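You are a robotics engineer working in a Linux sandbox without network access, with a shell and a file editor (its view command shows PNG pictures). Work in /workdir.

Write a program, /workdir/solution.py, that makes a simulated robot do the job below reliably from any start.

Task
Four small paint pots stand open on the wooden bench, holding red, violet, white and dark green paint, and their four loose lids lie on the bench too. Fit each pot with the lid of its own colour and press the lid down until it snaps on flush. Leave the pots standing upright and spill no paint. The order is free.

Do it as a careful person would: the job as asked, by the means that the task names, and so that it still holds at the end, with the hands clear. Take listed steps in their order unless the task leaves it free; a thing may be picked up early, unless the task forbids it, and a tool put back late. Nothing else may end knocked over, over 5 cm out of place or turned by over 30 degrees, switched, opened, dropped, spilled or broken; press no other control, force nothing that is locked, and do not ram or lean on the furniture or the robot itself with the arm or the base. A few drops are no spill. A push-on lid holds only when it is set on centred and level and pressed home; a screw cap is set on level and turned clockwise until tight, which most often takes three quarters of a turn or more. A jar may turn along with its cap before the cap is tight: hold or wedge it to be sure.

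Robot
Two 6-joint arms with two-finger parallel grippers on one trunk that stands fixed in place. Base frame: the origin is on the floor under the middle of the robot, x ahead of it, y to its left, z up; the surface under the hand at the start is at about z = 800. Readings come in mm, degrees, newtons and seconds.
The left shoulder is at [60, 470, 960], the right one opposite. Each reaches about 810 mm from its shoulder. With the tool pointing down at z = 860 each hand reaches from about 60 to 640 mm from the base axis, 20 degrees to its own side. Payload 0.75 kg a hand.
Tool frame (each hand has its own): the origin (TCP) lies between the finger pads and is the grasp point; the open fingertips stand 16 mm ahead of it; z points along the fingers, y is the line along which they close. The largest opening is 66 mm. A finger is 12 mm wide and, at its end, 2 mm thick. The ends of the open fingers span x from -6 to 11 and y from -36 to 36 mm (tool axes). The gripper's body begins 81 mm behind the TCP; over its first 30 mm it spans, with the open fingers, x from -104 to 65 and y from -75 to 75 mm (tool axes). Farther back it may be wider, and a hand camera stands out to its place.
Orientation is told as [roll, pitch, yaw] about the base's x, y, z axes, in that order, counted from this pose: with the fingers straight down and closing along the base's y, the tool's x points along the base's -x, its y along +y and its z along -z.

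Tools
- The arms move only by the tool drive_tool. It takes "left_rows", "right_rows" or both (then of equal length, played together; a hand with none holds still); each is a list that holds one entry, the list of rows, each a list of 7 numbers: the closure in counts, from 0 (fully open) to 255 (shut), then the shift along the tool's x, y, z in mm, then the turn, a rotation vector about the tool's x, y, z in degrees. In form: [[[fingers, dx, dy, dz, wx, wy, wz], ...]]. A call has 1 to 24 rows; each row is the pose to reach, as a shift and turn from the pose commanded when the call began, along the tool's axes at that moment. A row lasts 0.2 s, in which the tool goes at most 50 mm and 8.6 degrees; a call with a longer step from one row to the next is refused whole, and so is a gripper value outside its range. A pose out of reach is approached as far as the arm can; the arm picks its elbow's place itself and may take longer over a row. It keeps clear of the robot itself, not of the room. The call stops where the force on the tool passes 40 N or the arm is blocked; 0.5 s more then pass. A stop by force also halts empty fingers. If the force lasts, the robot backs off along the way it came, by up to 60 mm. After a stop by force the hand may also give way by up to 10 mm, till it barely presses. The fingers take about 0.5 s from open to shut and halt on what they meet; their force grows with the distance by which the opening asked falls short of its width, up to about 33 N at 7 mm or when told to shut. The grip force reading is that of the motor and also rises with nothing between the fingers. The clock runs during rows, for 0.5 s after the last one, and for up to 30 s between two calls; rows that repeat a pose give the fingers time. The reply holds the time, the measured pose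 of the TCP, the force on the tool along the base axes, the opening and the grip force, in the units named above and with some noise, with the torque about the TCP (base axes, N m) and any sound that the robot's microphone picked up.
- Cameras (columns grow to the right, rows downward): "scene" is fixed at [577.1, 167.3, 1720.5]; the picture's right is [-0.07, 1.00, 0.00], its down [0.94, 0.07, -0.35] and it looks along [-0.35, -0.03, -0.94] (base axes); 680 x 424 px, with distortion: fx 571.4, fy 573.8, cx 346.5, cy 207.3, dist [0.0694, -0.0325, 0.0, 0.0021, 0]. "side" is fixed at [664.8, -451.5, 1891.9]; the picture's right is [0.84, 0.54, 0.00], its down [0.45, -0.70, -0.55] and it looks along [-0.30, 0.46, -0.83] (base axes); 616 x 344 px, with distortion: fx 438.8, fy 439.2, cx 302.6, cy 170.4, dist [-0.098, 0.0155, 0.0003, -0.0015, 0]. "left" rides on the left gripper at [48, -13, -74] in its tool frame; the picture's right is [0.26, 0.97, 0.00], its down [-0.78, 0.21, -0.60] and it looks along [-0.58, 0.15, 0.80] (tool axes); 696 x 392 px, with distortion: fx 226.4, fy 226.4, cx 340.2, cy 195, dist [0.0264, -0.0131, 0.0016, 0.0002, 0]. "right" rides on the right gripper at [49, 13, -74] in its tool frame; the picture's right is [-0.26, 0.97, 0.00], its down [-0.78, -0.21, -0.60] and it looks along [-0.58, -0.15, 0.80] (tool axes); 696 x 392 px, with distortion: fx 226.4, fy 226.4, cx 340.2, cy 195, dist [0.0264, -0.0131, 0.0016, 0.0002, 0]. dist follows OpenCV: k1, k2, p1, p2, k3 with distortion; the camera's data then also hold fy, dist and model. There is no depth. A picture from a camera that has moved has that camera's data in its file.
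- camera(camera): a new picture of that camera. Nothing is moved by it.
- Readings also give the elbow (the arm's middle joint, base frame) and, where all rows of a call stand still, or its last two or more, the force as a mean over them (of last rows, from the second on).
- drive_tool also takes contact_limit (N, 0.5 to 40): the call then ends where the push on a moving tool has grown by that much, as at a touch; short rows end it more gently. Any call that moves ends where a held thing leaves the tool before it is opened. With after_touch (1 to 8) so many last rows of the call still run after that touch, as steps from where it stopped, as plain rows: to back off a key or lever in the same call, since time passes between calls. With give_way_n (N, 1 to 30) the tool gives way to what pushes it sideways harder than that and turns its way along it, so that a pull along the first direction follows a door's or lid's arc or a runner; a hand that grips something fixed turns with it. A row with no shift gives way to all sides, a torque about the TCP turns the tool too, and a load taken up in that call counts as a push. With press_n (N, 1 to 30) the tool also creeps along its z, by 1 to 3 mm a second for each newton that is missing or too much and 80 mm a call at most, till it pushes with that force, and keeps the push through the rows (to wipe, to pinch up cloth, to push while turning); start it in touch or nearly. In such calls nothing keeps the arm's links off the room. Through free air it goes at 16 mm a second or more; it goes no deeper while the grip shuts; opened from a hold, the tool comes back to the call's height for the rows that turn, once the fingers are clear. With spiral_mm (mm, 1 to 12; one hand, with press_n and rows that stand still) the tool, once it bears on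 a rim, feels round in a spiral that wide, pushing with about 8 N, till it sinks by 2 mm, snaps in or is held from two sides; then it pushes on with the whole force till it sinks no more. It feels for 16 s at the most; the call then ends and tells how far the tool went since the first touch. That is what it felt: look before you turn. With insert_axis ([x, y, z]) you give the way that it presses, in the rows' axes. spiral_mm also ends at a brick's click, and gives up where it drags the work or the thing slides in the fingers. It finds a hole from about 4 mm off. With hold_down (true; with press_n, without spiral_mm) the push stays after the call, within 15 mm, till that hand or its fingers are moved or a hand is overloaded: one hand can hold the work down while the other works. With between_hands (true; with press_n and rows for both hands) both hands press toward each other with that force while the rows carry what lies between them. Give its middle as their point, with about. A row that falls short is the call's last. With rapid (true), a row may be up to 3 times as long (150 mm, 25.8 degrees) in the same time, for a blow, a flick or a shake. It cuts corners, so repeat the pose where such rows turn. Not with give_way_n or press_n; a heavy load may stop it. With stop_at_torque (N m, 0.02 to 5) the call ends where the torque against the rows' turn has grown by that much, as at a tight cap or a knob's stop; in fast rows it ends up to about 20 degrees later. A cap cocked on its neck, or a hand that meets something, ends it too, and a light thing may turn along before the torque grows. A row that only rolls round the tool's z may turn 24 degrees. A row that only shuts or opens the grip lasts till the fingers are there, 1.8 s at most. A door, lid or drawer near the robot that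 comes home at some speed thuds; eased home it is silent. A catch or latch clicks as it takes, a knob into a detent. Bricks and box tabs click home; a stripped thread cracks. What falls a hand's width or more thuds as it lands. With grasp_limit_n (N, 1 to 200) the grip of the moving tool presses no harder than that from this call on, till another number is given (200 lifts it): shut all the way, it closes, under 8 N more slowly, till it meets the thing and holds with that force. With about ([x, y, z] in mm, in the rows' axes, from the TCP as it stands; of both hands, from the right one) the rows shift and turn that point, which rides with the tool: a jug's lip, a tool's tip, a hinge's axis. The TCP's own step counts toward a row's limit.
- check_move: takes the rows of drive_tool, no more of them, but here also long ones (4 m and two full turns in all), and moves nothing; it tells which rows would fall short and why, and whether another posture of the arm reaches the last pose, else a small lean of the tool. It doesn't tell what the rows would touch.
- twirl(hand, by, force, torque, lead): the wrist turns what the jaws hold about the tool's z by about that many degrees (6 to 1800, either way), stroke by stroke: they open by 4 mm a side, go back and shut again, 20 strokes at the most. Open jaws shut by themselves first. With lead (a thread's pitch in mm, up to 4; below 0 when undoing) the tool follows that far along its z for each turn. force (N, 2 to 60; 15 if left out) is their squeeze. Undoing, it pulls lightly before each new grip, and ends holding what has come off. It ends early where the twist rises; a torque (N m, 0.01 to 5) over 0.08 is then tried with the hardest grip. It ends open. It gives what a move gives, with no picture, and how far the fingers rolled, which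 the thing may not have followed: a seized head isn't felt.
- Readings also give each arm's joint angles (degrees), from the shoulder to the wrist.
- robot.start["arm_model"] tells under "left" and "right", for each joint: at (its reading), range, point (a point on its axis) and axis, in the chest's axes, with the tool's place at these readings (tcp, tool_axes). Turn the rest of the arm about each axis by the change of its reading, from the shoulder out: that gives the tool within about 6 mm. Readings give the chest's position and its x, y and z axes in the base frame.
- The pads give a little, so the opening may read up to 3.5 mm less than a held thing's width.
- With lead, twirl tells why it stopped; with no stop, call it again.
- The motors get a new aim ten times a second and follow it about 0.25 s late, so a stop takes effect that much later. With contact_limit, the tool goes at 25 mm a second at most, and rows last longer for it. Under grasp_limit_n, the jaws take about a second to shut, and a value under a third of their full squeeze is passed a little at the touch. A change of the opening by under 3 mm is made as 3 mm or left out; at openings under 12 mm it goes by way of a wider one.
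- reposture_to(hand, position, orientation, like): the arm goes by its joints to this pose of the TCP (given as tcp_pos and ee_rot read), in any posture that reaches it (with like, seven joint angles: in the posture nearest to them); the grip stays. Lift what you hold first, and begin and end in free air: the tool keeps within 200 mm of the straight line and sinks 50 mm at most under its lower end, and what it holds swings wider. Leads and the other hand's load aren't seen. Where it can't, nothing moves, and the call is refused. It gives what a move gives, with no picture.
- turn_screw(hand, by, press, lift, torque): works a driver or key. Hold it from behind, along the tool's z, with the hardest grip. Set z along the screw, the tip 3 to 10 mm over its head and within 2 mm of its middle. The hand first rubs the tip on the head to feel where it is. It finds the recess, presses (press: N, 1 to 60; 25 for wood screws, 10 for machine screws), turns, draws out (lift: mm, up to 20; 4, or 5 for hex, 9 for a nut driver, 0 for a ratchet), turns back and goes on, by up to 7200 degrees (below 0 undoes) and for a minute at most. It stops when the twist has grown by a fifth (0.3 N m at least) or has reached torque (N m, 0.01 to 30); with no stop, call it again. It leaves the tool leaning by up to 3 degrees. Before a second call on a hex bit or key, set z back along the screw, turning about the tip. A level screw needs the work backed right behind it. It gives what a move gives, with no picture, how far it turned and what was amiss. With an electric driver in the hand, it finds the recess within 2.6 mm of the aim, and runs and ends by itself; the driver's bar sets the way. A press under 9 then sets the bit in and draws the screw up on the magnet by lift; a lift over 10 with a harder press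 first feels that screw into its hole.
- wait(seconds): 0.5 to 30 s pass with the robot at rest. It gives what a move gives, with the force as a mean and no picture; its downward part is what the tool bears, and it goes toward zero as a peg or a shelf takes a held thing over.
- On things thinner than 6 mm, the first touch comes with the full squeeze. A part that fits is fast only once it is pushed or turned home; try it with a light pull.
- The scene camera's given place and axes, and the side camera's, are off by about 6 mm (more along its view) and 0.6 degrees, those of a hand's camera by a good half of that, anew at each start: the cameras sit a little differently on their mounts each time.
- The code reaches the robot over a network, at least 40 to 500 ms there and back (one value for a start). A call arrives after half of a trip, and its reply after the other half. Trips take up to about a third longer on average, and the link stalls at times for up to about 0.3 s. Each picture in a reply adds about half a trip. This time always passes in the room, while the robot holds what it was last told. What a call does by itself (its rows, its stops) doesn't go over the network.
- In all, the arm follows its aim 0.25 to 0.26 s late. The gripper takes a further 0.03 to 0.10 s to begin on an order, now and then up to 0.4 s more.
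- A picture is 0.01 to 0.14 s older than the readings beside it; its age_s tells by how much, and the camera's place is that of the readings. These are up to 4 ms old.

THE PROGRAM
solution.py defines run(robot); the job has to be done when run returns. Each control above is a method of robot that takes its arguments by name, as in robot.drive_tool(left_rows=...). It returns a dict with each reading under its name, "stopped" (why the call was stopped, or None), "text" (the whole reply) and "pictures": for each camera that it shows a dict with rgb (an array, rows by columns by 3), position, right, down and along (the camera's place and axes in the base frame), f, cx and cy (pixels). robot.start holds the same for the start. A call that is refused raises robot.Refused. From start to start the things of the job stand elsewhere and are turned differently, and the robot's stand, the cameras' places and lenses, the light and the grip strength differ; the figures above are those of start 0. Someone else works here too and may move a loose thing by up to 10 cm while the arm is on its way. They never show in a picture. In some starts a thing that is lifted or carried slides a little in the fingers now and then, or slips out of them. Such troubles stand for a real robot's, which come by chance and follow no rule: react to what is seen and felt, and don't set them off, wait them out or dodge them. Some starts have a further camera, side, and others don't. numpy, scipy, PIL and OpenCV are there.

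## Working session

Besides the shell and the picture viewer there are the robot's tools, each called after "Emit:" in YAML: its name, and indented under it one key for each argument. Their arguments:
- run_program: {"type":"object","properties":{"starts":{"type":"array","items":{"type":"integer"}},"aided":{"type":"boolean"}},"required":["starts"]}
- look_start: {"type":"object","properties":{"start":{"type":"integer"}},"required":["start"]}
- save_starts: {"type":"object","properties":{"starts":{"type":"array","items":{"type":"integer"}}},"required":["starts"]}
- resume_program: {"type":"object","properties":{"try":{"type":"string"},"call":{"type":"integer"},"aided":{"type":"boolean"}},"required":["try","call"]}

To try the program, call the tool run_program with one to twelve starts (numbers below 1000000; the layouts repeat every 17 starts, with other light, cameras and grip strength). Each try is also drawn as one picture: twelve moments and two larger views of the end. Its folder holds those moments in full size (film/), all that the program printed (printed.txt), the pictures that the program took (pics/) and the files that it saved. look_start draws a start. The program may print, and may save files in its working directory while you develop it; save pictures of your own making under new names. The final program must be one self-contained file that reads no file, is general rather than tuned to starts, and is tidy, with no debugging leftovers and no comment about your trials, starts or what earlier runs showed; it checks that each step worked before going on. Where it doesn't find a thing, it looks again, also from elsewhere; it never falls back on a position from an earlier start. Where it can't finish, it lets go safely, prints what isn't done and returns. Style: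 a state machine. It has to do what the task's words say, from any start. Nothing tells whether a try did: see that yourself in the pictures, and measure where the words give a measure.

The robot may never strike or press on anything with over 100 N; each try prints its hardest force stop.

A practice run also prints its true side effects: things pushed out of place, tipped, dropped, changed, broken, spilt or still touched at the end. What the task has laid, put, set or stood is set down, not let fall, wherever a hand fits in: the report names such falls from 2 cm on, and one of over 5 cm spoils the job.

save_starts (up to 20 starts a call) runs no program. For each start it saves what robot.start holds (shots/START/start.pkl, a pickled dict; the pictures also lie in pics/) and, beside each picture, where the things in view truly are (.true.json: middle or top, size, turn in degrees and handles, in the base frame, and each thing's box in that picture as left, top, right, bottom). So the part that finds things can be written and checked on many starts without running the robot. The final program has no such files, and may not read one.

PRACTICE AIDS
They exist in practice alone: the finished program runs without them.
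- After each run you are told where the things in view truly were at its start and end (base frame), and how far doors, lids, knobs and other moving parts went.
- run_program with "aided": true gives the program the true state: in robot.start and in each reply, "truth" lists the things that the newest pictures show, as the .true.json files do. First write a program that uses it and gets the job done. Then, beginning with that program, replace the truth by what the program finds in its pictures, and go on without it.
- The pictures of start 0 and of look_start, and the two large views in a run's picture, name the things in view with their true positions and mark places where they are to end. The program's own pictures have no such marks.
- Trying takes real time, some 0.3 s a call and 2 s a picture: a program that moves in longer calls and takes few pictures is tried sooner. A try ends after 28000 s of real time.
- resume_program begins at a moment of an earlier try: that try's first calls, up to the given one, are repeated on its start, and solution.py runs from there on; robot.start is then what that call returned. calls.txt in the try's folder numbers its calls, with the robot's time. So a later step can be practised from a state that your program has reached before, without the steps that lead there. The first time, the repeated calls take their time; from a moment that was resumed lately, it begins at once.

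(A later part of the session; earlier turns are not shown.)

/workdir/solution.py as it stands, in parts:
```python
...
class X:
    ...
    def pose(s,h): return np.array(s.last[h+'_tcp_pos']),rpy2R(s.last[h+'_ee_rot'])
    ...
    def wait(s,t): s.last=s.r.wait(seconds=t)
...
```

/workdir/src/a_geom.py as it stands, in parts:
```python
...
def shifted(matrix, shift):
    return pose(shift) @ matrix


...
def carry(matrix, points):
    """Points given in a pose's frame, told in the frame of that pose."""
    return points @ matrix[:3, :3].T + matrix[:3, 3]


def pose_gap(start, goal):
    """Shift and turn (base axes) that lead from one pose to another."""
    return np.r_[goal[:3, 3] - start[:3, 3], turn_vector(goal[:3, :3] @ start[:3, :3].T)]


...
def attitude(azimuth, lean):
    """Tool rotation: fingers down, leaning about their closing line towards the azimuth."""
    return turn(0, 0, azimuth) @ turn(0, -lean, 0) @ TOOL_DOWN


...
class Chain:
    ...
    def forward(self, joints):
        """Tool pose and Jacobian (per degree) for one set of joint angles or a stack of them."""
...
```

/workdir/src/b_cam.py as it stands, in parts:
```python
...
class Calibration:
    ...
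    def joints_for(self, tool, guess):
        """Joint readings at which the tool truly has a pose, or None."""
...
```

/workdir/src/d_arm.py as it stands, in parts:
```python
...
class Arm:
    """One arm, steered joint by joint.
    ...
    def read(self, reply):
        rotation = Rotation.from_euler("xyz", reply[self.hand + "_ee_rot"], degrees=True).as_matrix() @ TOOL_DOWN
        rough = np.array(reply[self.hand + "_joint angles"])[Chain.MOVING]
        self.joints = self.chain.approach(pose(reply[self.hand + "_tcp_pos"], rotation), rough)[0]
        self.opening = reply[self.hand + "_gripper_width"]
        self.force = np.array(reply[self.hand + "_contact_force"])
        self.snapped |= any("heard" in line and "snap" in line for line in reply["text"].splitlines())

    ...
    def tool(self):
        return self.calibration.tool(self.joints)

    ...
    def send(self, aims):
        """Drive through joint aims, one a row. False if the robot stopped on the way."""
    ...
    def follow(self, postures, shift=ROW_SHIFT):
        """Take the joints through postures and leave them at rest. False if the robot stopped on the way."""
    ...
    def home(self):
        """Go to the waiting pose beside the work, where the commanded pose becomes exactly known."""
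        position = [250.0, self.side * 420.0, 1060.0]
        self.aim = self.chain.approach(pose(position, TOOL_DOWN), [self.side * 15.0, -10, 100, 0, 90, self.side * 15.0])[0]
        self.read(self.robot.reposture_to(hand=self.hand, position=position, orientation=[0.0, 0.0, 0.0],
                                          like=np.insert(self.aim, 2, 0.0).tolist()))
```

```bash
cd /workdir; sed -i 's/\[self.side \* 15.0, -10, 100, 0, 90, self.side \* 15.0\]/[15.0, -10, 100, 0, 90, 15]/' src/d_arm.py; cat > dev/e12.py <<'EOF'

np.set_printoptions(precision=2,suppress=True,linewidth=200)
def run(robot):
    A={h:Arm(robot,h) for h in HANDS}
    for a in A.values(): a.home(); print(a.hand,a.joints,a.aim-a.joints)
    Lh=np.array([0,0,12.])
    for h,a in A.items():
        s=a.side
        for (x,y,az,lean) in ((420,300,0,0),(460,150,-20,0),(500,30,-20,32),(450,60,150,-20)):
            T=pose((x,y*s,960),attitude(az*s,lean)); g=[45,30,60,0,70,45+az if lean>=0 else -165]
            q=a.calibration.joints_for(T,g); goal=carry(T,Lh); lever=a.chain.forward(q)[1][2,1]
            sh=np.eye(6)[1]/lever
            def landing(j):
                j=j.copy()
                for _ in range(2): j+=sh*(goal[2]-carry(a.calibration.tool(j),Lh)[2])
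                t=a.calibration.tool(j); return np.r_[(carry(t,Lh)-goal)[:2],pose_gap(T,t)[5]]
            up=a.calibration.joints_for(shifted(T,(-10,10*s,40)),q)
            print('---',h,q,a.follow([up]),a.joints-up)
            a.follow([q+sh*12],8); print('hover',a.joints-q-sh*12,landing(a.joints))
            for stage in (5,0):
                for it in range(6):
                    e=landing(a.joints)
                    if np.hypot(*e[:2])<.35 and abs(e[2])<1: break
                    J=np.stack([(landing(a.joints+np.eye(6)[k]*.1)-e)/.1 for k in (3,4,5)],1); d=np.r_[0,0,0,-np.linalg.solve(J,e)]
                    d[np.abs(d)<[9,9,9,.05,.05,.6]]=0
                    j0=a.joints; back=np.where((d!=0)&(abs(d)<.6),d-np.sign(d)*.7,0)
                    a.follow([j0+back,j0+d] if stage==0 and back.any() else [j0+d],2); print('   want',d,'got',a.joints-j0,landing(a.joints))
                j0=a.joints; z=carry(a.tool,Lh)[2]-goal[2]
                a.follow([j0+sh*(stage-z)],2); print('down',round(z,1),'->',round(carry(a.tool,Lh)[2]-goal[2],1),a.joints-j0,landing(a.joints),a.force)
            a.read(robot.wait(seconds=2)); print('wait',landing(a.joints),'edges',a.edges.ravel())
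            a.follow([up])
        a.home()
EOF
cat src/*.py dev/e12.py > solution.py
```

```text
(no output)
```

Emit:
run_program:
  starts: [0]
  aided: true

```text
start 0: the program ran to its end; ended at 229 s after 110 calls; force stops 0; side effects: none; picture: runs/015_start0/film.png
truly, at the start (base frame, mm): red paint pot middle [411.0, 381.0, 830.0], turned -138.0 degrees; violet paint pot middle [467.0, 197.0, 830.0], turned 81.0 degrees; white paint pot middle [472.0, 10.0, 830.0], turned 154.0 degrees; dark green paint pot middle [460.0, -117.0, 830.0], turned -94.0 degrees; white pot lid middle [370.0, -90.0, 804.0], turned -90.0 degrees; dark green pot lid middle [370.0, 30.0, 804.0], turned -90.0 degrees; red pot lid middle [370.0, 150.0, 804.0], turned -90.0 degrees; violet pot lid middle [370.0, 270.0, 804.0], turned -90.0 degrees; agate burnisher middle [518.0, -210.0, 806.0], turned 90.0 degrees; fine brush middle [436.0, 242.0, 803.0], turned -105.0 degrees; varnish brush middle [547.0, -223.0, 806.0], turned 90.0 degrees; bole brush middle [575.0, -220.0, 805.0], turned 90.0 degrees; finished olive panel middle [615.0, -15.0, 809.0], turned -92.0 degrees; flat gesso brush middle [625.0, -220.0, 808.0], turned 90.0 degrees; gilded panel middle [615.0, 125.0, 809.0], turned -89.0 degrees; gesso lid middle [725.0, -140.0, 858.0], turned -90.0 degrees
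truly, at the end (base frame, mm): red paint pot middle [411.0, 381.0, 830.0], turned -138.0 degrees; violet paint pot middle [467.0, 197.0, 830.0], turned 81.0 degrees; white paint pot middle [472.0, 10.0, 830.0], turned 154.0 degrees; dark green paint pot middle [460.0, -117.0, 830.0], turned -94.0 degrees; violet pot lid middle [370.0, 270.0, 804.0], turned -90.0 degrees; fine brush middle [436.0, 242.0, 803.0], turned -105.0 degrees; water mister trigger middle [575.0, -604.0, 980.0], turned to -0.0 degrees (shut 0.0, open 20.0); red pot lid middle [370.0, 150.0, 804.0], turned -90.0 degrees; sanding block middle [570.0, -390.0, 815.0], turned 0.0 degrees; sponge middle [570.0, -470.0, 816.0]; agate burnisher middle [518.0, -210.0, 806.0], turned 90.0 degrees; water mister middle [575.0, -635.0, 912.0], turned -90.0 degrees; white pot lid middle [370.0, -90.0, 804.0], turned -90.0 degrees; teaspoon middle [565.0, -535.0, 807.0], turned 0.0 degrees; varnish brush middle [547.0, -223.0, 806.0], turned 90.0 degrees; stirring stick middle [515.0, -660.0, 802.0], turned -90.0 degrees
truly, parts that move: light box power button slides from 0 (shut) to 2 (open) mm: -0 at the start, -0 to -0 on the way, -0 at the end; water mister trigger turns from 0 (shut) to 20 (open) degrees: -0 at the start, -0 to -0 on the way, -0 at the end
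 0.  ] got [ 0.03  0.03  0.46 -0.11 -0.96  0.05] [-0.3   0.73  0.18]
   want [ 0.    0.    0.   -0.21  0.12  0.  ] got [-0.02 -0.03  0.03 -0.15  0.22 -0.01] [-0.2  -0.43  0.12]
   want [ 0.    0.    0.    0.   -0.14  0.  ] got [ 0.03 -0.    0.1   0.03  0.    0.2 ] [-0.71 -0.43 -0.03]
   want [ 0.    0.    0.   -0.15 -0.24  0.  ] got [ 0.01 -0.03 -0.14 -0.34 -0.23  0.32] [ 0.67  0.09 -0.17]
   want [0.   0.   0.   0.19 0.15 0.  ] got [-0.02 -0.03  0.2   0.53  0.11 -0.26] [-1.02  0.   -0.07]
down 7.9 -> 7.2 [ 0.05  0.15 -0.23 -0.04  0.49  0.13] [-1.55 -0.46 -0.28] [-0.2  1.3  0.1]
   want [ 0.   0.   0.  -0.4 -0.4  0. ] got [ 0.   -0.02  0.21 -0.18 -0.34 -0.02] [-1.12 -0.35 -0.13]
   want [ 0.    0.    0.   -0.29 -0.29  0.  ] got [-0.02 -0.01  0.52 -0.25 -0.76  0.  ] [-0.36 -0.21  0.12]
   want [ 0.    0.    0.   -0.08 -0.12  0.  ] got [ 0.   -0.06  0.23  0.06 -0.46 -0.08] [-0.35  0.66  0.33]
   want [ 0.    0.    0.   -0.22  0.09  0.  ] got [-0.    0.03  0.14 -0.14  0.4   0.13] [-0.97 -1.13  0.11]
   want [ 0.    0.    0.   -0.12 -0.46  0.  ] got [ 0.05 -0.    0.17 -0.13 -0.73 -0.01] [-0.32  0.66  0.42]
   want [ 0.    0.    0.   -0.21  0.1   0.  ] got [ 0.   -0.06  0.13  0.1   0.24 -0.04] [-1.25 -0.17  0.36]
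down 2.1 -> -0.7 [-0.04  0.15  0.21  0.08 -0.19  0.02] [-1.36 -0.35  0.36] [ 8.8 10.5  3.2]
wait [-1.56 -0.45  0.36] edges [-0.17 -2.16 -0.76 -0.17 -0.44 -0.05  0.17 -0.21 -0.01  0.18  0.37  0.03]
--- right [  48.68   30.49   67.32   -7.05   63.29 -159.25] True [-0.1   0.1   0.12  0.03 -0.02 -0.17]
hover [ 0.01  0.34 -0.33 -0.09 -0.03 -0.08] [1.1  0.99 0.11]
   want [0.   0.   0.   0.08 0.42 0.  ] got [-0.02 -0.04 -0.09  0.    0.66 -0.03] [ 0.03 -0.7   0.04]
   want [ 0.    0.    0.    0.14 -0.15  0.  ] got [-0.04 -0.05 -0.19  0.18 -0.25 -0.14] [0.87 0.69 0.14]
   want [0.   0.   0.   0.08 0.31 0.  ] got [ 0.04 -0.07  0.16 -0.11  0.27  0.1 ] [-0.16 -0.47  0.07]
   want [ 0.    0.    0.    0.   -0.13  0.  ] got [-0.03  0.07  0.   -0.18 -0.33 -0.03] [ 1.2  -0.15  0.14]
   want [0.   0.   0.   0.32 0.19 0.  ] got [ 0.03 -0.04  0.35  0.13  0.17  0.1 ] [-0.68 -1.21  0.04]
   want [ 0.    0.    0.    0.06 -0.39  0.  ] got [ 0.    0.03  0.12  0.04 -0.59 -0.  ] [0.16 0.17 0.11]
down 9.7 -> 8.5 [ 0.01  0.07  0.09  0.03 -0.06  0.01] [-0.05  0.16  0.11] [-4.  -3.5 -3.1]
down 8.5 -> 2.8 [-0.03  0.52  0.04 -0.03  0.19 -0.04] [-0.3  -0.71  0.1 ] [-8.9 -9.7 -4.5]
wait [-0.21 -0.21  0.03] edges [-0.17 -2.1  -0.85 -0.17 -0.42  0.04  0.17 -0.21  0.1   0.01  0.32  0.07]
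```

```bash
cd /workdir; cat $(ls -d runs/*|tail -1)/printed.txt
```

```text
left [ 15.09 -29.8  118.68   0.03  92.41  14.96] [-0.37 -1.2   0.08 -0.02 -0.12 -0.27]
right [ 15.01 -29.82 118.56  -0.16  92.59  15.04] [-0.24 -1.16  0.19  0.17 -0.32 -0.32]
--- left [25.26  9.94 96.66  0.02 73.44 25.23] True [ 0.01 -0.19 -0.41 -0.11 -0.12  0.03]
hover [ 0.07 -0.06 -0.14 -0.01  0.27 -0.04] [-0.45 -0.27 -0.11]
   want [ 0.    0.    0.   -0.12 -0.08  0.  ] got [ 0.02 -0.04 -0.02 -0.13 -0.44  0.05] [ 1.25 -0.69 -0.12]
   want [0.   0.   0.   0.   0.39 0.  ] got [ 0.01 -0.02  0.   -0.01  0.47  0.01] [-0.33  0.05 -0.11]
down 13.6 -> 4.9 [-0.02  1.36 -0.15  0.01  0.22 -0.01] [-0.35  0.15 -0.1 ] [-0.2 -0.8 -1. ]
   want [ 0.   0.   0.   0.  -0.1  0. ] got [ 0.01 -0.02 -0.06  0.01 -0.15  0.  ] [ 0.39 -0.27 -0.1 ]
   want [0.   0.   0.   0.   0.13 0.  ] got [ 0.02 -0.02 -0.05  0.04  0.16  0.  ] [-0.04 -0.36 -0.1 ]
   want [ 0.   0.   0.  -0.1  0.   0. ] got [-0.02 -0.01 -0.01  0.05 -0.12  0.06] [ 0.38 -0.58 -0.  ]
   want [ 0.    0.    0.   -0.1   0.16  0.  ] got [-0.   -0.01 -0.1  -0.28  0.24 -0.02] [ 0.47  0.48 -0.1 ]
   want [0.   0.   0.   0.18 0.06 0.  ] got [-0.01 -0.02 -0.03  0.38 -0.12 -0.12] [ 0.47 -0.9  -0.1 ]
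   want [ 0.    0.    0.   -0.17  0.22  0.  ] got [-0.02  0.02 -0.06 -0.29  0.62 -0.04] [-0.82  1.01 -0.2 ]
down 6.9 -> 0.1 [ 0.04  0.95  0.04  0.07 -0.14  0.02] [-0.75  0.41 -0.2 ] [-3.   1.2 -2.5]
wait [-0.56  0.51 -0.2 ] edges [-0.2  -2.1  -1.   -0.2  -0.43 -0.25  0.19 -0.11  0.07  0.2   0.4   0.23]
--- left [38.65 32.85 61.02  0.02 86.18 18.62] True [ 0.22 -0.26 -0.12 -0.    0.07  0.22]
hover [-0.03  0.41 -0.01 -0.04 -0.1   0.07] [0.57 0.05 0.1 ]
   want [0.   0.   0.   0.11 0.11 0.  ] got [-0.03  0.01 -0.27  0.06  0.45 -0.04] [0.13 0.47 0.1 ]
   want [ 0.    0.    0.    0.12 -0.05  0.  ] got [ 0.03  0.01 -0.05 -0.06 -0.15  0.04] [ 0.67 -0.04  0.1 ]
   want [0.   0.   0.   0.1  0.15 0.  ] got [-0.01 -0.06  0.05  0.    0.33 -0.01] [-0.39  0.9   0.1 ]
   want [ 0.    0.    0.    0.12 -0.23  0.  ] got [-0.03  0.1  -0.12  0.19 -0.37 -0.04] [ 0.75 -0.58  0.1 ]
   want [0.   0.   0.   0.   0.26 0.  ] got [-0.01 -0.12 -0.07 -0.03  0.41 -0.01] [-0.08  0.35  0.1 ]
   want [ 0.    0.    0.    0.06 -0.08  0.  ] got [ 0.01  0.06  0.17 -0.03 -0.32  0.01] [0.34 0.04 0.1 ]
down 9.9 -> 5.1 [-0.01  0.77 -0.4   0.    0.58 -0.  ] [-0.08  0.44  0.1 ] [ 3.7 -3.8  0.9]
   want [ 0.    0.    0.    0.08 -0.09  0.  ] got [-0.04 -0.01 -0.02  0.13 -0.22 -0.05] [ 0.54 -0.21  0.1 ]
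   want [0.   0.   0.   0.   0.15 0.  ] got [ 0.01 -0.05  0.09  0.   -0.04  0.  ] [ 0.34 -0.11  0.1 ]
   want [0.   0.   0.   0.   0.09 0.  ] got [ 0.01  0.05 -0.   -0.03  0.49  0.01] [-1.04  1.06  0.1 ]
   want [ 0.   0.   0.   0.  -0.4  0. ] got [-0.02 -0.04 -0.1   0.06 -0.3  -0.03] [0.12 0.1  0.1 ]
down 5.8 -> 0.1 [ 0.03  0.65 -0.01 -0.06  0.13  0.03] [-0.22  0.34  0.1 ] [ 9.6 -8.2  3. ]
wait [-0.09  0.31  0.1 ] edges [-0.28 -2.12 -1.05 -0.2  -0.38 -0.34  0.08 -0.26  0.08  0.2   0.5   0.23]
--- left [ 49.86  37.49  58.76 -18.37  56.74  36.26] True [-0.24 -0.17 -0.06  0.28 -0.05 -0.4 ]
hover [0.06 0.05 0.43 0.06 0.01 0.27] [-1.59  0.67  0.18]
   want [ 0.    0.    0.   -0.37 -0.46  0.  ] got [-0.04  0.01 -0.18 -0.32 -0.11  0.09] [0.08 0.77 0.23]
   want [ 0.    0.    0.    0.15 -0.17  0.  ] got [ 0.02  0.07 -0.22  0.53  0.08  0.02] [-0.88 -0.7   0.32]
   want [ 0.    0.    0.   -0.38  0.    0.  ] got [ 0.05 -0.1   0.04 -0.42  0.2   0.17] [-0.74  0.36  0.43]
   want [ 0.    0.    0.   -0.16 -0.23  0.  ] got [-0.06  0.06 -0.35 -0.08  0.24 -0.08] [0.29 0.68 0.48]
   want [ 0.    0.    0.    0.2  -0.11  0.  ] got [-0.01 -0.07  0.03  0.61 -0.1  -0.01] [-0.98 -0.61  0.51]
   want [ 0.   0.   0.  -0.4  0.   0. ] got [-0.04 -0.01 -0.04 -0.01  0.07 -0.12] [-0.68 -0.2   0.46]
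down 13.1 -> 6.6 [ 0.04  0.53  0.11 -0.08 -0.02  0.25] [-1.04 -0.12  0.62] [-0.3  0.3 -1.5]
   want [ 0.    0.    0.   -0.33 -0.17 -0.63] got [-0.04 -0.03  0.01 -0.15  0.   -0.89] [-0.41  0.5  -0.11]
   want [ 0.   0.   0.   0.  -0.2  0. ] got [ 0.03 -0.05 -0.   -0.17 -0.22  0.18] [ 0.13 -0.02 -0.06]
down 8.1 -> 0.1 [ 0.    0.71 -0.02 -0.    0.25 -0.07] [-0.22  0.65 -0.04] [ 1.  -0.2 -2.1]
wait [-0.32  0.65 -0.04] edges [-0.28 -2.28 -1.06 -0.46 -0.36 -0.21  0.2  -0.21  0.08  0.2   0.58  0.3 ]
--- left [  48.66   30.41   67.48   -7.06   63.22 -159.23] True [-0.15 -0.08  0.17  0.02  0.22  0.24]
hover [ 0.02  0.1  -0.1  -0.2   0.02 -0.03] [ 0.61  0.03 -0.07]
   want [0.   0.   0.   0.15 0.11 0.  ] got [-0.07 -0.06  0.07  0.42  0.17 -0.16] [-0.47  0.31 -0.07]
   want [ 0.    0.    0.   -0.05 -0.16  0.  ] got [-0.01  0.05 -0.1  -0.57 -0.4   0.05] [ 2.16  0.21 -0.14]
   want [0.   0.   0.   0.56 0.36 0.  ] got [-0.02 -0.03 -0.02  0.55  0.4  -0.08] [ 0.14  0.2  -0.07]
down 12.1 -> 5.4 [-0.    0.68 -0.09 -0.06  0.38 -0.  ] [-0.25  1.13 -0.03] [-1.5  0.1 -2.6]
   want [ 0.    0.    0.    0.15 -0.29  0.  ] got [-0.02 -0.01 -0.04  0.17 -0.34 -0.  ] [ 0.27 -0.14 -0.04]
down 6.0 -> -0.4 [-0.02  0.72 -0.15 -0.1   0.2  -0.1 ] [ 0.65  0.32 -0.1 ] [ 6.2 -7.3  1.9]
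wait [ 0.68  0.33 -0.07] edges [-0.28 -2.1  -1.06 -0.46 -0.36 -0.28  0.2  -0.24  0.04  0.1   0.52  0.3 ]
--- right [25.3   9.96 96.62  0.02 73.46 25.24] True [-0.11  0.09 -0.59  0.24  0.05 -0.05]
hover [ 0.14 -0.12  0.04 -0.11 -0.03  0.35] [-0.31  0.46 -0.19]
   want [ 0.    0.    0.   -0.16  0.    0.  ] got [-0.01  0.03 -0.06 -0.    0.26 -0.  ] [-0.85  0.14 -0.19]
   want [ 0.    0.    0.   -0.14 -0.19  0.  ] got [ 0.03 -0.04  0.03 -0.13 -0.27 -0.04] [ 0.01  0.24 -0.09]
down 12.8 -> 4.9 [-0.04  1.11  0.03  0.02  0.06 -0.04] [-0.26 -0.13 -0.1 ] [-3.2 -1.6 -2.7]
down 4.9 -> 1.5 [-0.    0.54 -0.07 -0.06  0.11  0.01] [-0.2  -0.36 -0.1 ] [-2.7  0.1 -1.7]
wait [-0.21 -0.37 -0.1 ] edges [-0.2  -2.1  -0.91 -0.2  -0.36 -0.25  0.26 -0.1  -0.02  0.2   0.4   0.28]
--- right [38.68 32.89 60.92  0.02 86.22 18.62] True [ 0.   -0.06  0.02 -0.06  0.16 -0.3 ]
hover [ 0.17  0.11 -0.02  0.05 -0.14  0.26] [-0.59  1.7  -0.09]
   want [ 0.    0.    0.   -0.46  0.16  0.  ] got [ 0.01  0.07 -0.14 -0.31  0.39  0.03] [-0.6   0.31 -0.1 ]
   want [ 0.    0.    0.   -0.17 -0.08  0.  ] got [ 0.02 -0.07  0.04 -0.19 -0.23  0.03] [ 0.26  0.31 -0.09]
   want [0.   0.   0.   0.   0.11 0.  ] got [ 0.01 -0.02  0.01  0.    0.01 -0.09] [0.16 0.31 0.01]
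down 11.7 -> 5.5 [-0.01  0.62  0.13  0.03 -0.34 -0.01] [0.73 0.79 0.  ] [10.   7.8  3.4]
   want [0.   0.   0.   0.   0.29 0.  ] got [ 0.02  0.02  0.04 -0.03  0.16  0.02] [0.1  0.36 0.  ]
   want [ 0.    0.    0.   -0.06  0.08  0.  ] got [ 0.02  0.02 -0.05 -0.13 -0.03  0.03] [0.52 0.34 0.  ]
   want [0.   0.   0.   0.   0.17 0.  ] got [ 0.02 -0.04 -0.24 -0.03  0.5   0.02] [-0.22 -0.2   0.  ]
down 6.8 -> -2.9 [ 0.04  1.21 -0.22 -0.02  0.17  0.04] [-0.26  0.16  0.  ] [-5.5 -4.6 -5.6]
wait [-0.16  0.36  0.  ] edges [-0.17 -2.24 -0.82 -0.2  -0.29 -0.12  0.26 -0.25 -0.01  0.2   0.26  0.28]
--- right [ 49.88  37.54  58.65 -18.36  56.78  36.24] True [ 0.18 -0.09  0.1  -0.04 -0.24  0.34]
hover [ 0.04 -0.02  0.28 -0.02  0.31  0.15] [-1.39 -1.4  -0.19]
   want [ 0.    0.    0.   -0.18 -0.6   0.  ] got [ 0.   -0.04  0.11 -0.13 -0.37  0.09] [-0.74 -0.86 -0.13]
   want [ 0.    0.    0.   -0.08 -0.35  0.  ] got [ 0.03  0.03  0.46 -0.11 -0.96  0.05] [-0.3   0.73  0.18]
   want [ 0.    0.    0.   -0.21  0.12  0.  ] got [-0.02 -0.03  0.03 -0.15  0.22 -0.01] [-0.2  -0.43  0.12]
   want [ 0.    0.    0.    0.   -0.14  0.  ] got [ 0.03 -0.    0.1   0.03  0.    0.2 ] [-0.71 -0.43 -0.03]
   want [ 0.    0.    0.   -0.15 -0.24  0.  ] got [ 0.01 -0.03 -0.14 -0.34 -0.23  0.32] [ 0.67  0.09 -0.17]
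   want [0.   0.   0.   0.19 0.15 0.  ] got [-0.02 -0.03  0.2   0.53  0.11 -0.26] [-1.02  0.   -0.07]
down 7.9 -> 7.2 [ 0.05  0.15 -0.23 -0.04  0.49  0.13] [-1.55 -0.46 -0.28] [-0.2  1.3  0.1]
   want [ 0.   0.   0.  -0.4 -0.4  0. ] got [ 0.   -0.02  0.21 -0.18 -0.34 -0.02] [-1.12 -0.35 -0.13]
   want [ 0.    0.    0.   -0.29 -0.29  0.  ] got [-0.02 -0.01  0.52 -0.25 -0.76  0.  ] [-0.36 -0.21  0.12]
   want [ 0.    0.    0.   -0.08 -0.12  0.  ] got [ 0.   -0.06  0.23  0.06 -0.46 -0.08] [-0.35  0.66  0.33]
   want [ 0.    0.    0.   -0.22  0.09  0.  ] got [-0.    0.03  0.14 -0.14  0.4   0.13] [-0.97 -1.13  0.11]
   want [ 0.    0.    0.   -0.12 -0.46  0.  ] got [ 0.05 -0.    0.17 -0.13 -0.73 -0.01] [-0.32  0.66  0.42]
   want [ 0.    0.    0.   -0.21  0.1   0.  ] got [ 0.   -0.06  0.13  0.1   0.24 -0.04] [-1.25 -0.17  0.36]
down 2.1 -> -0.7 [-0.04  0.15  0.21  0.08 -0.19  0.02] [-1.36 -0.35  0.36] [ 8.8 10.5  3.2]
wait [-1.56 -0.45  0.36] edges [-0.17 -2.16 -0.76 -0.17 -0.44 -0.05  0.17 -0.21 -0.01  0.18  0.37  0.03]
--- right [  48.68   30.49   67.32   -7.05   63.29 -159.25] True [-0.1   0.1   0.12  0.03 -0.02 -0.17]
hover [ 0.01  0.34 -0.33 -0.09 -0.03 -0.08] [1.1  0.99 0.11]
   want [0.   0.   0.   0.08 0.42 0.  ] got [-0.02 -0.04 -0.09  0.    0.66 -0.03] [ 0.03 -0.7   0.04]
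   want [ 0.    0.    0.    0.14 -0.15  0.  ] got [-0.04 -0.05 -0.19  0.18 -0.25 -0.14] [0.87 0.69 0.14]
   want [0.   0.   0.   0.08 0.31 0.  ] got [ 0.04 -0.07  0.16 -0.11  0.27  0.1 ] [-0.16 -0.47  0.07]
   want [ 0.    0.    0.    0.   -0.13  0.  ] got [-0.03  0.07  0.   -0.18 -0.33 -0.03] [ 1.2  -0.15  0.14]
   want [0.   0.   0.   0.32 0.19 0.  ] got [ 0.03 -0.04  0.35  0.13  0.17  0.1 ] [-0.68 -1.21  0.04]
   want [ 0.    0.    0.    0.06 -0.39  0.  ] got [ 0.    0.03  0.12  0.04 -0.59 -0.  ] [0.16 0.17 0.11]
down 9.7 -> 8.5 [ 0.01  0.07  0.09  0.03 -0.06  0.01] [-0.05  0.16  0.11] [-4.  -3.5 -3.1]
down 8.5 -> 2.8 [-0.03  0.52  0.04 -0.03  0.19 -0.04] [-0.3  -0.71  0.1 ] [-8.9 -9.7 -4.5]
wait [-0.21 -0.21  0.03] edges [-0.17 -2.1  -0.85 -0.17 -0.42  0.04  0.17 -0.21  0.1   0.01  0.32  0.07]
```

```bash
cd /workdir; cat > dev/e13.py <<'EOF'

np.set_printoptions(precision=2,suppress=True,linewidth=200)
def run(robot):
    A={h:Arm(robot,h) for h in HANDS}
    for a in A.values(): a.home()
    a=A['right']; s=-1
    T=pose((460,150*s,960),attitude(-20*s,0)); q=a.calibration.joints_for(T,[45,30,60,0,70,45]); a.follow([q])
    j0=a.joints; aim0=a.aim.copy(); p0=a.tool; u=np.r_[(p0[:2,3]-[60,470*s]),0]; u/=np.linalg.norm(u); v=np.cross(UP,u); B=np.array([u,v,UP])
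    def show(tag): print(tag.ljust(10),'aim',a.aim-aim0,'q',a.joints-j0,'p',B@(a.tool-p0)[:3,3],'F',B@a.force)
    for i in range(8): a.read(robot.wait(seconds=1)); show('wait')
    for i in range(10): a.send([a.aim]*3); show('zero')
    for i in range(10): a.send([a.aim+np.eye(6)[5]*.001*(-1)**i]*3); show('tiny')
    for i in range(10): a.send([a.aim+np.eye(6)[5]*1*(-1)**i]*3); show('roll')
    for d in [1]*8+[-1]*16+[1]*8: a.send([a.aim+np.eye(6)[4]*.1*d]*3); show('pitch')
EOF
cat src/*.py dev/e13.py > solution.py
```

```text
(no output)
```

Emit:
run_program:
  starts: [0]
  aided: true

```text
start 0: the program ran to its end; ended at 104 s after 73 calls; force stops 0; side effects: none; picture: runs/016_start0/film.png
truly, at the start (base frame, mm): red paint pot middle [411.0, 381.0, 830.0], turned -138.0 degrees; violet paint pot middle [467.0, 197.0, 830.0], turned 81.0 degrees; white paint pot middle [472.0, 10.0, 830.0], turned 154.0 degrees; dark green paint pot middle [460.0, -117.0, 830.0], turned -94.0 degrees; white pot lid middle [370.0, -90.0, 804.0], turned -90.0 degrees; dark green pot lid middle [370.0, 30.0, 804.0], turned -90.0 degrees; red pot lid middle [370.0, 150.0, 804.0], turned -90.0 degrees; violet pot lid middle [370.0, 270.0, 804.0], turned -90.0 degrees; agate burnisher middle [518.0, -210.0, 806.0], turned 90.0 degrees; fine brush middle [436.0, 242.0, 803.0], turned -105.0 degrees; varnish brush middle [547.0, -223.0, 806.0], turned 90.0 degrees; bole brush middle [575.0, -220.0, 805.0], turned 90.0 degrees; finished olive panel middle [615.0, -15.0, 809.0], turned -92.0 degrees; flat gesso brush middle [625.0, -220.0, 808.0], turned 90.0 degrees; gilded panel middle [615.0, 125.0, 809.0], turned -89.0 degrees; gesso lid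 middle [725.0, -140.0, 858.0], turned -90.0 degrees
truly, at the end (base frame, mm): red paint pot middle [411.0, 381.0, 830.0], turned -138.0 degrees; violet paint pot middle [467.0, 197.0, 830.0], turned 81.0 degrees; white paint pot middle [472.0, 10.0, 830.0], turned 154.0 degrees; dark green paint pot middle [460.0, -117.0, 830.0], turned -94.0 degrees; agate burnisher middle [518.0, -210.0, 806.0], turned 90.0 degrees; varnish brush middle [547.0, -223.0, 806.0], turned 90.0 degrees; white pot lid middle [370.0, -90.0, 804.0], turned -90.0 degrees; bole brush middle [575.0, -220.0, 805.0], turned 90.0 degrees; flat gesso brush middle [625.0, -220.0, 808.0], turned 90.0 degrees; finished olive panel middle [615.0, -15.0, 809.0], turned -92.0 degrees; dark green pot lid middle [370.0, 30.0, 804.0], turned -90.0 degrees; gesso lid middle [725.0, -140.0, 858.0], turned -90.0 degrees; red bole lid middle [720.0, -235.0, 848.0], turned -90.0 degrees; gesso tub middle [725.0, -140.0, 830.0], turned -90.0 degrees; sanding block middle [570.0, -390.0, 815.0], turned 0.0 degrees; red bole jar middle [720.0, -235.0, 825.0], turned -90.0 degrees
0.06 -0.1  -0.25  0.66  0.17] p [-1.94  1.42  1.  ] F [-0.37 -0.47  0.8 ]
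pitch      aim [0.  0.  0.  0.  0.2 0. ] q [ 0.27 -0.1  -0.03 -0.28  0.55  0.19] p [-1.8   1.43  1.1 ] F [-0.15 -0.52  0.7 ]
pitch      aim [0.  0.  0.  0.  0.1 0. ] q [ 0.27 -0.05 -0.11 -0.28  0.57  0.08] p [-1.58  1.39  1.  ] F [-0.64 -1.28  1.  ]
pitch      aim [0. 0. 0. 0. 0. 0.] q [ 0.27 -0.03 -0.14 -0.28  0.58  0.09] p [-1.52  1.46  1.  ] F [-1.25 -0.92  1.2 ]
pitch      aim [ 0.   0.   0.   0.  -0.1  0. ] q [ 0.25 -0.02 -0.16 -0.22  0.46  0.06] p [-1.02  1.45  1.  ] F [-1.4 -0.8  0.3]
pitch      aim [ 0.   0.   0.   0.  -0.2  0. ] q [ 0.27 -0.09 -0.05 -0.25  0.32  0.09] p [-0.96  1.53  1.  ] F [-1.48 -0.1   0.5 ]
pitch      aim [ 0.   0.   0.   0.  -0.3  0. ] q [ 0.28 -0.15  0.06 -0.26 -0.04  0.1 ] p [-0.11  1.62  1.  ] F [1.23 0.43 1.8 ]
pitch      aim [ 0.   0.   0.   0.  -0.4  0. ] q [ 0.28 -0.15  0.05 -0.26 -0.02  0.1 ] p [-0.11  1.62  1.1 ] F [-9.87  1.08 -3.3 ]
pitch      aim [ 0.   0.   0.   0.  -0.5  0. ] q [ 0.26 -0.04 -0.12 -0.22 -0.19  0.07] p [1.1  1.55 1.  ] F [ 8.64 -0.23  2.7 ]
pitch      aim [ 0.   0.   0.   0.  -0.6  0. ] q [ 0.26 -0.04 -0.12 -0.22 -0.19  0.07] p [1.1  1.55 1.  ] F [-7.42  0.79 -1.8 ]
pitch      aim [ 0.   0.   0.   0.  -0.7  0. ] q [ 0.26 -0.01 -0.2  -0.22 -0.14  0.08] p [1.25 1.57 1.1 ] F [-6.62 -0.61 -1.5 ]
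pitch      aim [ 0.   0.   0.   0.  -0.8  0. ] q [ 0.26 -0.04 -0.12 -0.26 -0.6   0.07] p [2.54 1.43 1.  ] F [10.92 -0.25  4.7 ]
pitch      aim [ 0.   0.   0.   0.  -0.7  0. ] q [ 0.24  0.01 -0.16 -0.23 -0.51  0.06] p [2.4  1.41 0.8 ] F [8.14 0.43 2.9 ]
pitch      aim [ 0.   0.   0.   0.  -0.6  0. ] q [ 0.23 -0.06  0.29 -0.13 -0.61  0.04] p [ 1.03  1.61 -1.  ] F [-5.22  0.83 -2.6 ]
pitch      aim [ 0.   0.   0.   0.  -0.5  0. ] q [ 0.22 -0.04  0.23 -0.13 -0.56  0.03] p [ 1.1   1.55 -0.8 ] F [-4.3   0.86 -2.  ]
pitch      aim [ 0.   0.   0.   0.  -0.4  0. ] q [ 0.22 -0.04  0.22 -0.13 -0.56  0.03] p [ 1.1   1.55 -0.8 ] F [5.75 0.16 1.9 ]
pitch      aim [ 0.   0.   0.   0.  -0.3  0. ] q [ 0.21 -0.06  0.25 -0.13 -0.58  0.02] p [ 1.04  1.47 -0.8 ] F [4.17 0.9  1.1 ]
pitch      aim [ 0.   0.   0.   0.  -0.2  0. ] q [ 0.23 -0.13  0.08 -0.22  0.01  0.05] p [-0.36  1.31  0.7 ] F [-14.51  -0.73  -5.8 ]
pitch      aim [ 0.   0.   0.   0.  -0.1  0. ] q [ 0.23 -0.09 -0.01 -0.22  0.08  0.05] p [-0.22  1.33  0.9 ] F [-0.17 -0.38 -0.1 ]
pitch      aim [0. 0. 0. 0. 0. 0.] q [ 0.24 -0.08 -0.04 -0.22  0.09  0.06] p [-0.16  1.41  0.9 ] F [ 0.38 -0.81 -0.6 ]
```

```bash
cd /workdir; head -45 $(ls -d runs/*|tail -1)/printed.txt
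```

```text
wait       aim [0. 0. 0. 0. 0. 0.] q [-0.   -0.03  0.06 -0.   -0.03 -0.  ] p [-0.14 -0.02 -0.  ] F [ 0.17  1.02 -0.9 ]
wait       aim [0. 0. 0. 0. 0. 0.] q [-0.02  0.03 -0.05  0.03  0.12 -0.02] p [-0.2  -0.09 -0.  ] F [0.45 1.05 0.  ]
wait       aim [0. 0. 0. 0. 0. 0.] q [-0.02 -0.    0.01  0.03  0.09 -0.03] p [-0.34 -0.11 -0.  ] F [ 1.26  0.14 -0.9 ]
wait       aim [0. 0. 0. 0. 0. 0.] q [-0.02 -0.01 -0.01  0.03  0.11 -0.03] p [-0.34 -0.11  0.1 ] F [ 0.48  0.13 -0.2 ]
wait       aim [0. 0. 0. 0. 0. 0.] q [-0.03 -0.04  0.05  0.03  0.09 -0.03] p [-0.48 -0.13  0.1 ] F [ 0.33 -1.03 -0.3 ]
wait       aim [0. 0. 0. 0. 0. 0.] q [-0.03 -0.04  0.05  0.03  0.09 -0.03] p [-0.48 -0.13  0.1 ] F [-0.06 -0.08 -0.4 ]
wait       aim [0. 0. 0. 0. 0. 0.] q [-0.03 -0.04  0.05  0.03  0.09 -0.03] p [-0.48 -0.13  0.1 ] F [0.42 0.69 0.4 ]
wait       aim [0. 0. 0. 0. 0. 0.] q [-0.04 -0.05  0.07  0.03  0.08 -0.04] p [-0.55 -0.2   0.1 ] F [-0.02  0.14 -0.8 ]
zero       aim [0. 0. 0. 0. 0. 0.] q [-0.04 -0.06  0.06  0.03  0.09 -0.04] p [-0.55 -0.2   0.2 ] F [1.15 0.49 0.1 ]
zero       aim [0. 0. 0. 0. 0. 0.] q [-0.04  0.   -0.05  0.06  0.23 -0.04] p [-0.62 -0.14  0.2 ] F [ 1.33  0.22 -0.7 ]
zero       aim [0. 0. 0. 0. 0. 0.] q [-0.04  0.   -0.05  0.06  0.23 -0.04] p [-0.62 -0.14  0.2 ] F [ 0.59  0.42 -0.8 ]
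zero       aim [0. 0. 0. 0. 0. 0.] q [-0.04  0.   -0.05  0.06  0.23 -0.04] p [-0.62 -0.14  0.2 ] F [ 0.2  -0.55  0.2 ]
zero       aim [0. 0. 0. 0. 0. 0.] q [-0.04 -0.03  0.04  0.06  0.17 -0.05] p [-0.76 -0.16 -0.  ] F [ 0.09 -0.2   0.1 ]
zero       aim [0. 0. 0. 0. 0. 0.] q [-0.04 -0.03  0.03  0.06  0.19 -0.05] p [-0.76 -0.16  0.1 ] F [ 0.22 -0.05 -0.8 ]
zero       aim [0. 0. 0. 0. 0. 0.] q [-0.04 -0.03  0.03  0.06  0.19 -0.05] p [-0.76 -0.16  0.1 ] F [ 1.23 -0.22 -0.3 ]
zero       aim [0. 0. 0. 0. 0. 0.] q [-0.04 -0.03  0.03  0.06  0.19 -0.05] p [-0.76 -0.16  0.1 ] F [ 0.83 -0.4   0.3 ]
zero       aim [0. 0. 0. 0. 0. 0.] q [-0.04 -0.03  0.03  0.06  0.19 -0.05] p [-0.76 -0.16  0.1 ] F [1.01 0.47 0.1 ]
zero       aim [0. 0. 0. 0. 0. 0.] q [-0.04 -0.05  0.06  0.06  0.18 -0.04] p [-0.84 -0.1   0.1 ] F [ 0.47  0.27 -0.1 ]
tiny       aim [0. 0. 0. 0. 0. 0.] q [-0.04 -0.05  0.06  0.06  0.18 -0.04] p [-0.84 -0.1   0.1 ] F [ 0.48  0.77 -0.1 ]
tiny       aim [0. 0. 0. 0. 0. 0.] q [-0.04 -0.05  0.06  0.06  0.18 -0.04] p [-0.84 -0.1   0.1 ] F [-0.22 -0.59 -0.7 ]
tiny       aim [0. 0. 0. 0. 0. 0.] q [-0.04 -0.05  0.04  0.06  0.19 -0.04] p [-0.84 -0.1   0.2 ] F [ 0.5  -0.01  0.2 ]
tiny       aim [0. 0. 0. 0. 0. 0.] q [-0.07 -0.07  0.09  0.16  0.14 -0.08] p [-0.84 -0.1   0.2 ] F [1.29 0.5  0.2 ]
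tiny       aim [0. 0. 0. 0. 0. 0.] q [-0.07 -0.07  0.09  0.16  0.14 -0.08] p [-0.84 -0.1   0.2 ] F [ 0.78 -0.62  0.4 ]
tiny       aim [0. 0. 0. 0. 0. 0.] q [-0.07 -0.07  0.09  0.16  0.14 -0.08] p [-0.84 -0.1   0.2 ] F [ 0.97  0.25 -0.2 ]
tiny       aim [0. 0. 0. 0. 0. 0.] q [-0.07 -0.07  0.09  0.16  0.14 -0.08] p [-0.84 -0.1   0.2 ] F [ 0.67 -0.28 -0.2 ]
tiny       aim [0. 0. 0. 0. 0. 0.] q [-0.07 -0.07  0.09  0.16  0.14 -0.08] p [-0.84 -0.1   0.2 ] F [ 0.72 -0.06 -0.9 ]
tiny       aim [0. 0. 0. 0. 0. 0.] q [-0.07 -0.07  0.09  0.16  0.14 -0.08] p [-0.84 -0.1   0.2 ] F [ 0.34  0.75 -0.2 ]
tiny       aim [0. 0. 0. 0. 0. 0.] q [-0.07 -0.07  0.09  0.16  0.14 -0.08] p [-0.84 -0.1   0.2 ] F [-0.02  0.78 -0.7 ]
roll       aim [0. 0. 0. 0. 0. 1.] q [ 0.1  -0.05  0.05 -0.26  0.2   0.62] p [-0.86  0.04  0.2 ] F [ 1.11 -0.37 -0.2 ]
roll       aim [0. 0. 0. 0. 0. 0.] q [ 0.14  0.    0.11 -0.16  0.05  0.25] p [-0.58  0.72 -0.6 ] F [13.87 -0.56  4.  ]
roll       aim [0. 0. 0. 0. 0. 1.] q [ 0.15 -0.07  0.42 -0.16 -0.2   0.76] p [-0.94  0.75 -1.6 ] F [8.93 0.31 2.5 ]
roll       aim [0. 0. 0. 0. 0. 0.] q [ 0.15 -0.07  0.42 -0.16 -0.2   0.26] p [-0.94  0.75 -1.6 ] F [8.25 0.09 2.7 ]
roll       aim [0. 0. 0. 0. 0. 1.] q [ 0.15 -0.07  0.44 -0.16 -0.21  0.56] p [-0.94  0.75 -1.7 ] F [ 8.23 -1.06  1.9 ]
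roll       aim [0. 0. 0. 0. 0. 0.] q [ 0.15 -0.09  0.47 -0.16 -0.23  0.26] p [-1.02  0.81 -1.7 ] F [8.34 0.52 2.5 ]
roll       aim [0. 0. 0. 0. 0. 1.] q [ 0.16 -0.05 -0.27 -0.1   0.34  0.56] p [-0.19  1.05  1.8 ] F [-16.54   0.25  -5.1 ]
roll       aim [0. 0. 0. 0. 0. 0.] q [ 0.13 -0.07 -0.43 -0.1   0.54  0.24] p [-0.24  0.83  2.9 ] F [-19.21  -0.05  -5.5 ]
roll       aim [0. 0. 0. 0. 0. 1.] q [ 0.13 -0.07 -0.32 -0.04  0.29  0.83] p [0.17 1.02 2.3 ] F [-11.77  -0.34  -4.  ]
roll       aim [0. 0. 0. 0. 0. 0.] q [ 0.15 -0.04 -0.39 -0.13  0.37  0.16] p [0.18 0.88 2.4 ] F [-10.21  -0.31  -2.3 ]
pitch      aim [0.  0.  0.  0.  0.1 0. ] q [ 0.16 -0.04 -0.38 -0.13  0.36  0.17] p [0.17 1.02 2.4 ] F [ 3.08 -0.15  0.5 ]
pitch      aim [0.  0.  0.  0.  0.2 0. ] q [ 0.17 -0.06 -0.32 -0.13  0.32  0.08] p [0.09 1.08 2.2 ] F [5.39 0.19 2.3 ]
pitch      aim [0.  0.  0.  0.  0.3 0. ] q [ 0.16 -0.01 -0.38 -0.1   0.42  0.06] p [-0.05  1.06  2.1 ] F [ 5.64 -0.14  2.5 ]
pitch      aim [0.  0.  0.  0.  0.4 0. ] q [ 0.2  -0.07 -0.19 -0.19  0.32  0.11] p [-0.41  1.09  1.6 ] F [10.07  0.93  3.5 ]
pitch      aim [0.  0.  0.  0.  0.5 0. ] q [ 0.18 -0.09 -0.02 -0.13  0.36  0.09] p [-1.21  1.22  0.9 ] F [11.39 -0.62  4.5 ]
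pitch      aim [0.  0.  0.  0.  0.6 0. ] q [ 0.17 -0.07 -0.02 -0.16  0.56  0.08] p [-1.89  0.99  0.7 ] F [-1.44 -0.52 -1.  ]
pitch      aim [0.  0.  0.  0.  0.7 0. ] q [ 0.18 -0.09  0.01 -0.16  0.55  0.09] p [-1.97  1.06  0.7 ] F [-0.81 -0.38 -2.  ]
```

```bash
cd /workdir; cat > dev/e14.py <<'EOF'

np.set_printoptions(precision=2,suppress=True,linewidth=200)
def run(robot):
    A={h:Arm(robot,h) for h in HANDS}
    for a in A.values(): a.home()
    a=A['right']; s=-1
    T=pose((460,150*s,960),attitude(-20*s,0)); q=a.calibration.joints_for(T,[45,30,60,0,70,45]); a.follow([q])
    j0=a.joints; aim0=a.aim.copy(); p0=a.tool; u=np.r_[(p0[:2,3]-[60,470*s]),0]; u/=np.linalg.norm(u); v=np.cross(UP,u); B=np.array([u,v,UP])
    E=np.eye(6)
    def rep(aim):
        t=a.chain.forward(aim)[0]; a.aim=aim
        a.read(robot.reposture_to(hand='right',position=t[:3,3].tolist(),orientation=Rotation.from_matrix(t[:3,:3]@TOOL_DOWN).as_euler('xyz',degrees=True).tolist()))
    def raw(d,**k):
        a.read(robot.drive_tool(right_rows=[[[0,0,0,0,0,0,d]]*3],**k))
    for name,f in (('1row',lambda d:a.send([a.aim+E[5]*d])),('1+2',lambda d:a.send([a.aim+E[5]*d]*3)),('1+8',lambda d:a.send([a.aim+E[5]*d]*9)),('6slow',lambda d:a.send([a.aim+E[5]*d*k/6 for k in range(1,7)])),
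                   ('raw',raw),('rapid',lambda d:raw(d,rapid=True)),('repo',lambda d:rep(a.aim+E[5]*d))):
        Q=[];P=[];F=[]
        for i in range(16): f((-1)**i); Q.append(a.joints-j0); P.append(B@(a.tool-p0)[:3,3]); F.append(B@a.force)
        print(name,'dq',np.diff(Q,axis=0).std(0),'dp',np.diff(P,axis=0).std(0),'sd p',np.std(P,0),'\n   F',np.array(F)[:,0].round(0),'\n   el',np.array(Q)[:,2])
EOF
cat src/*.py dev/e14.py > solution.py
```

```text
(no output)
```

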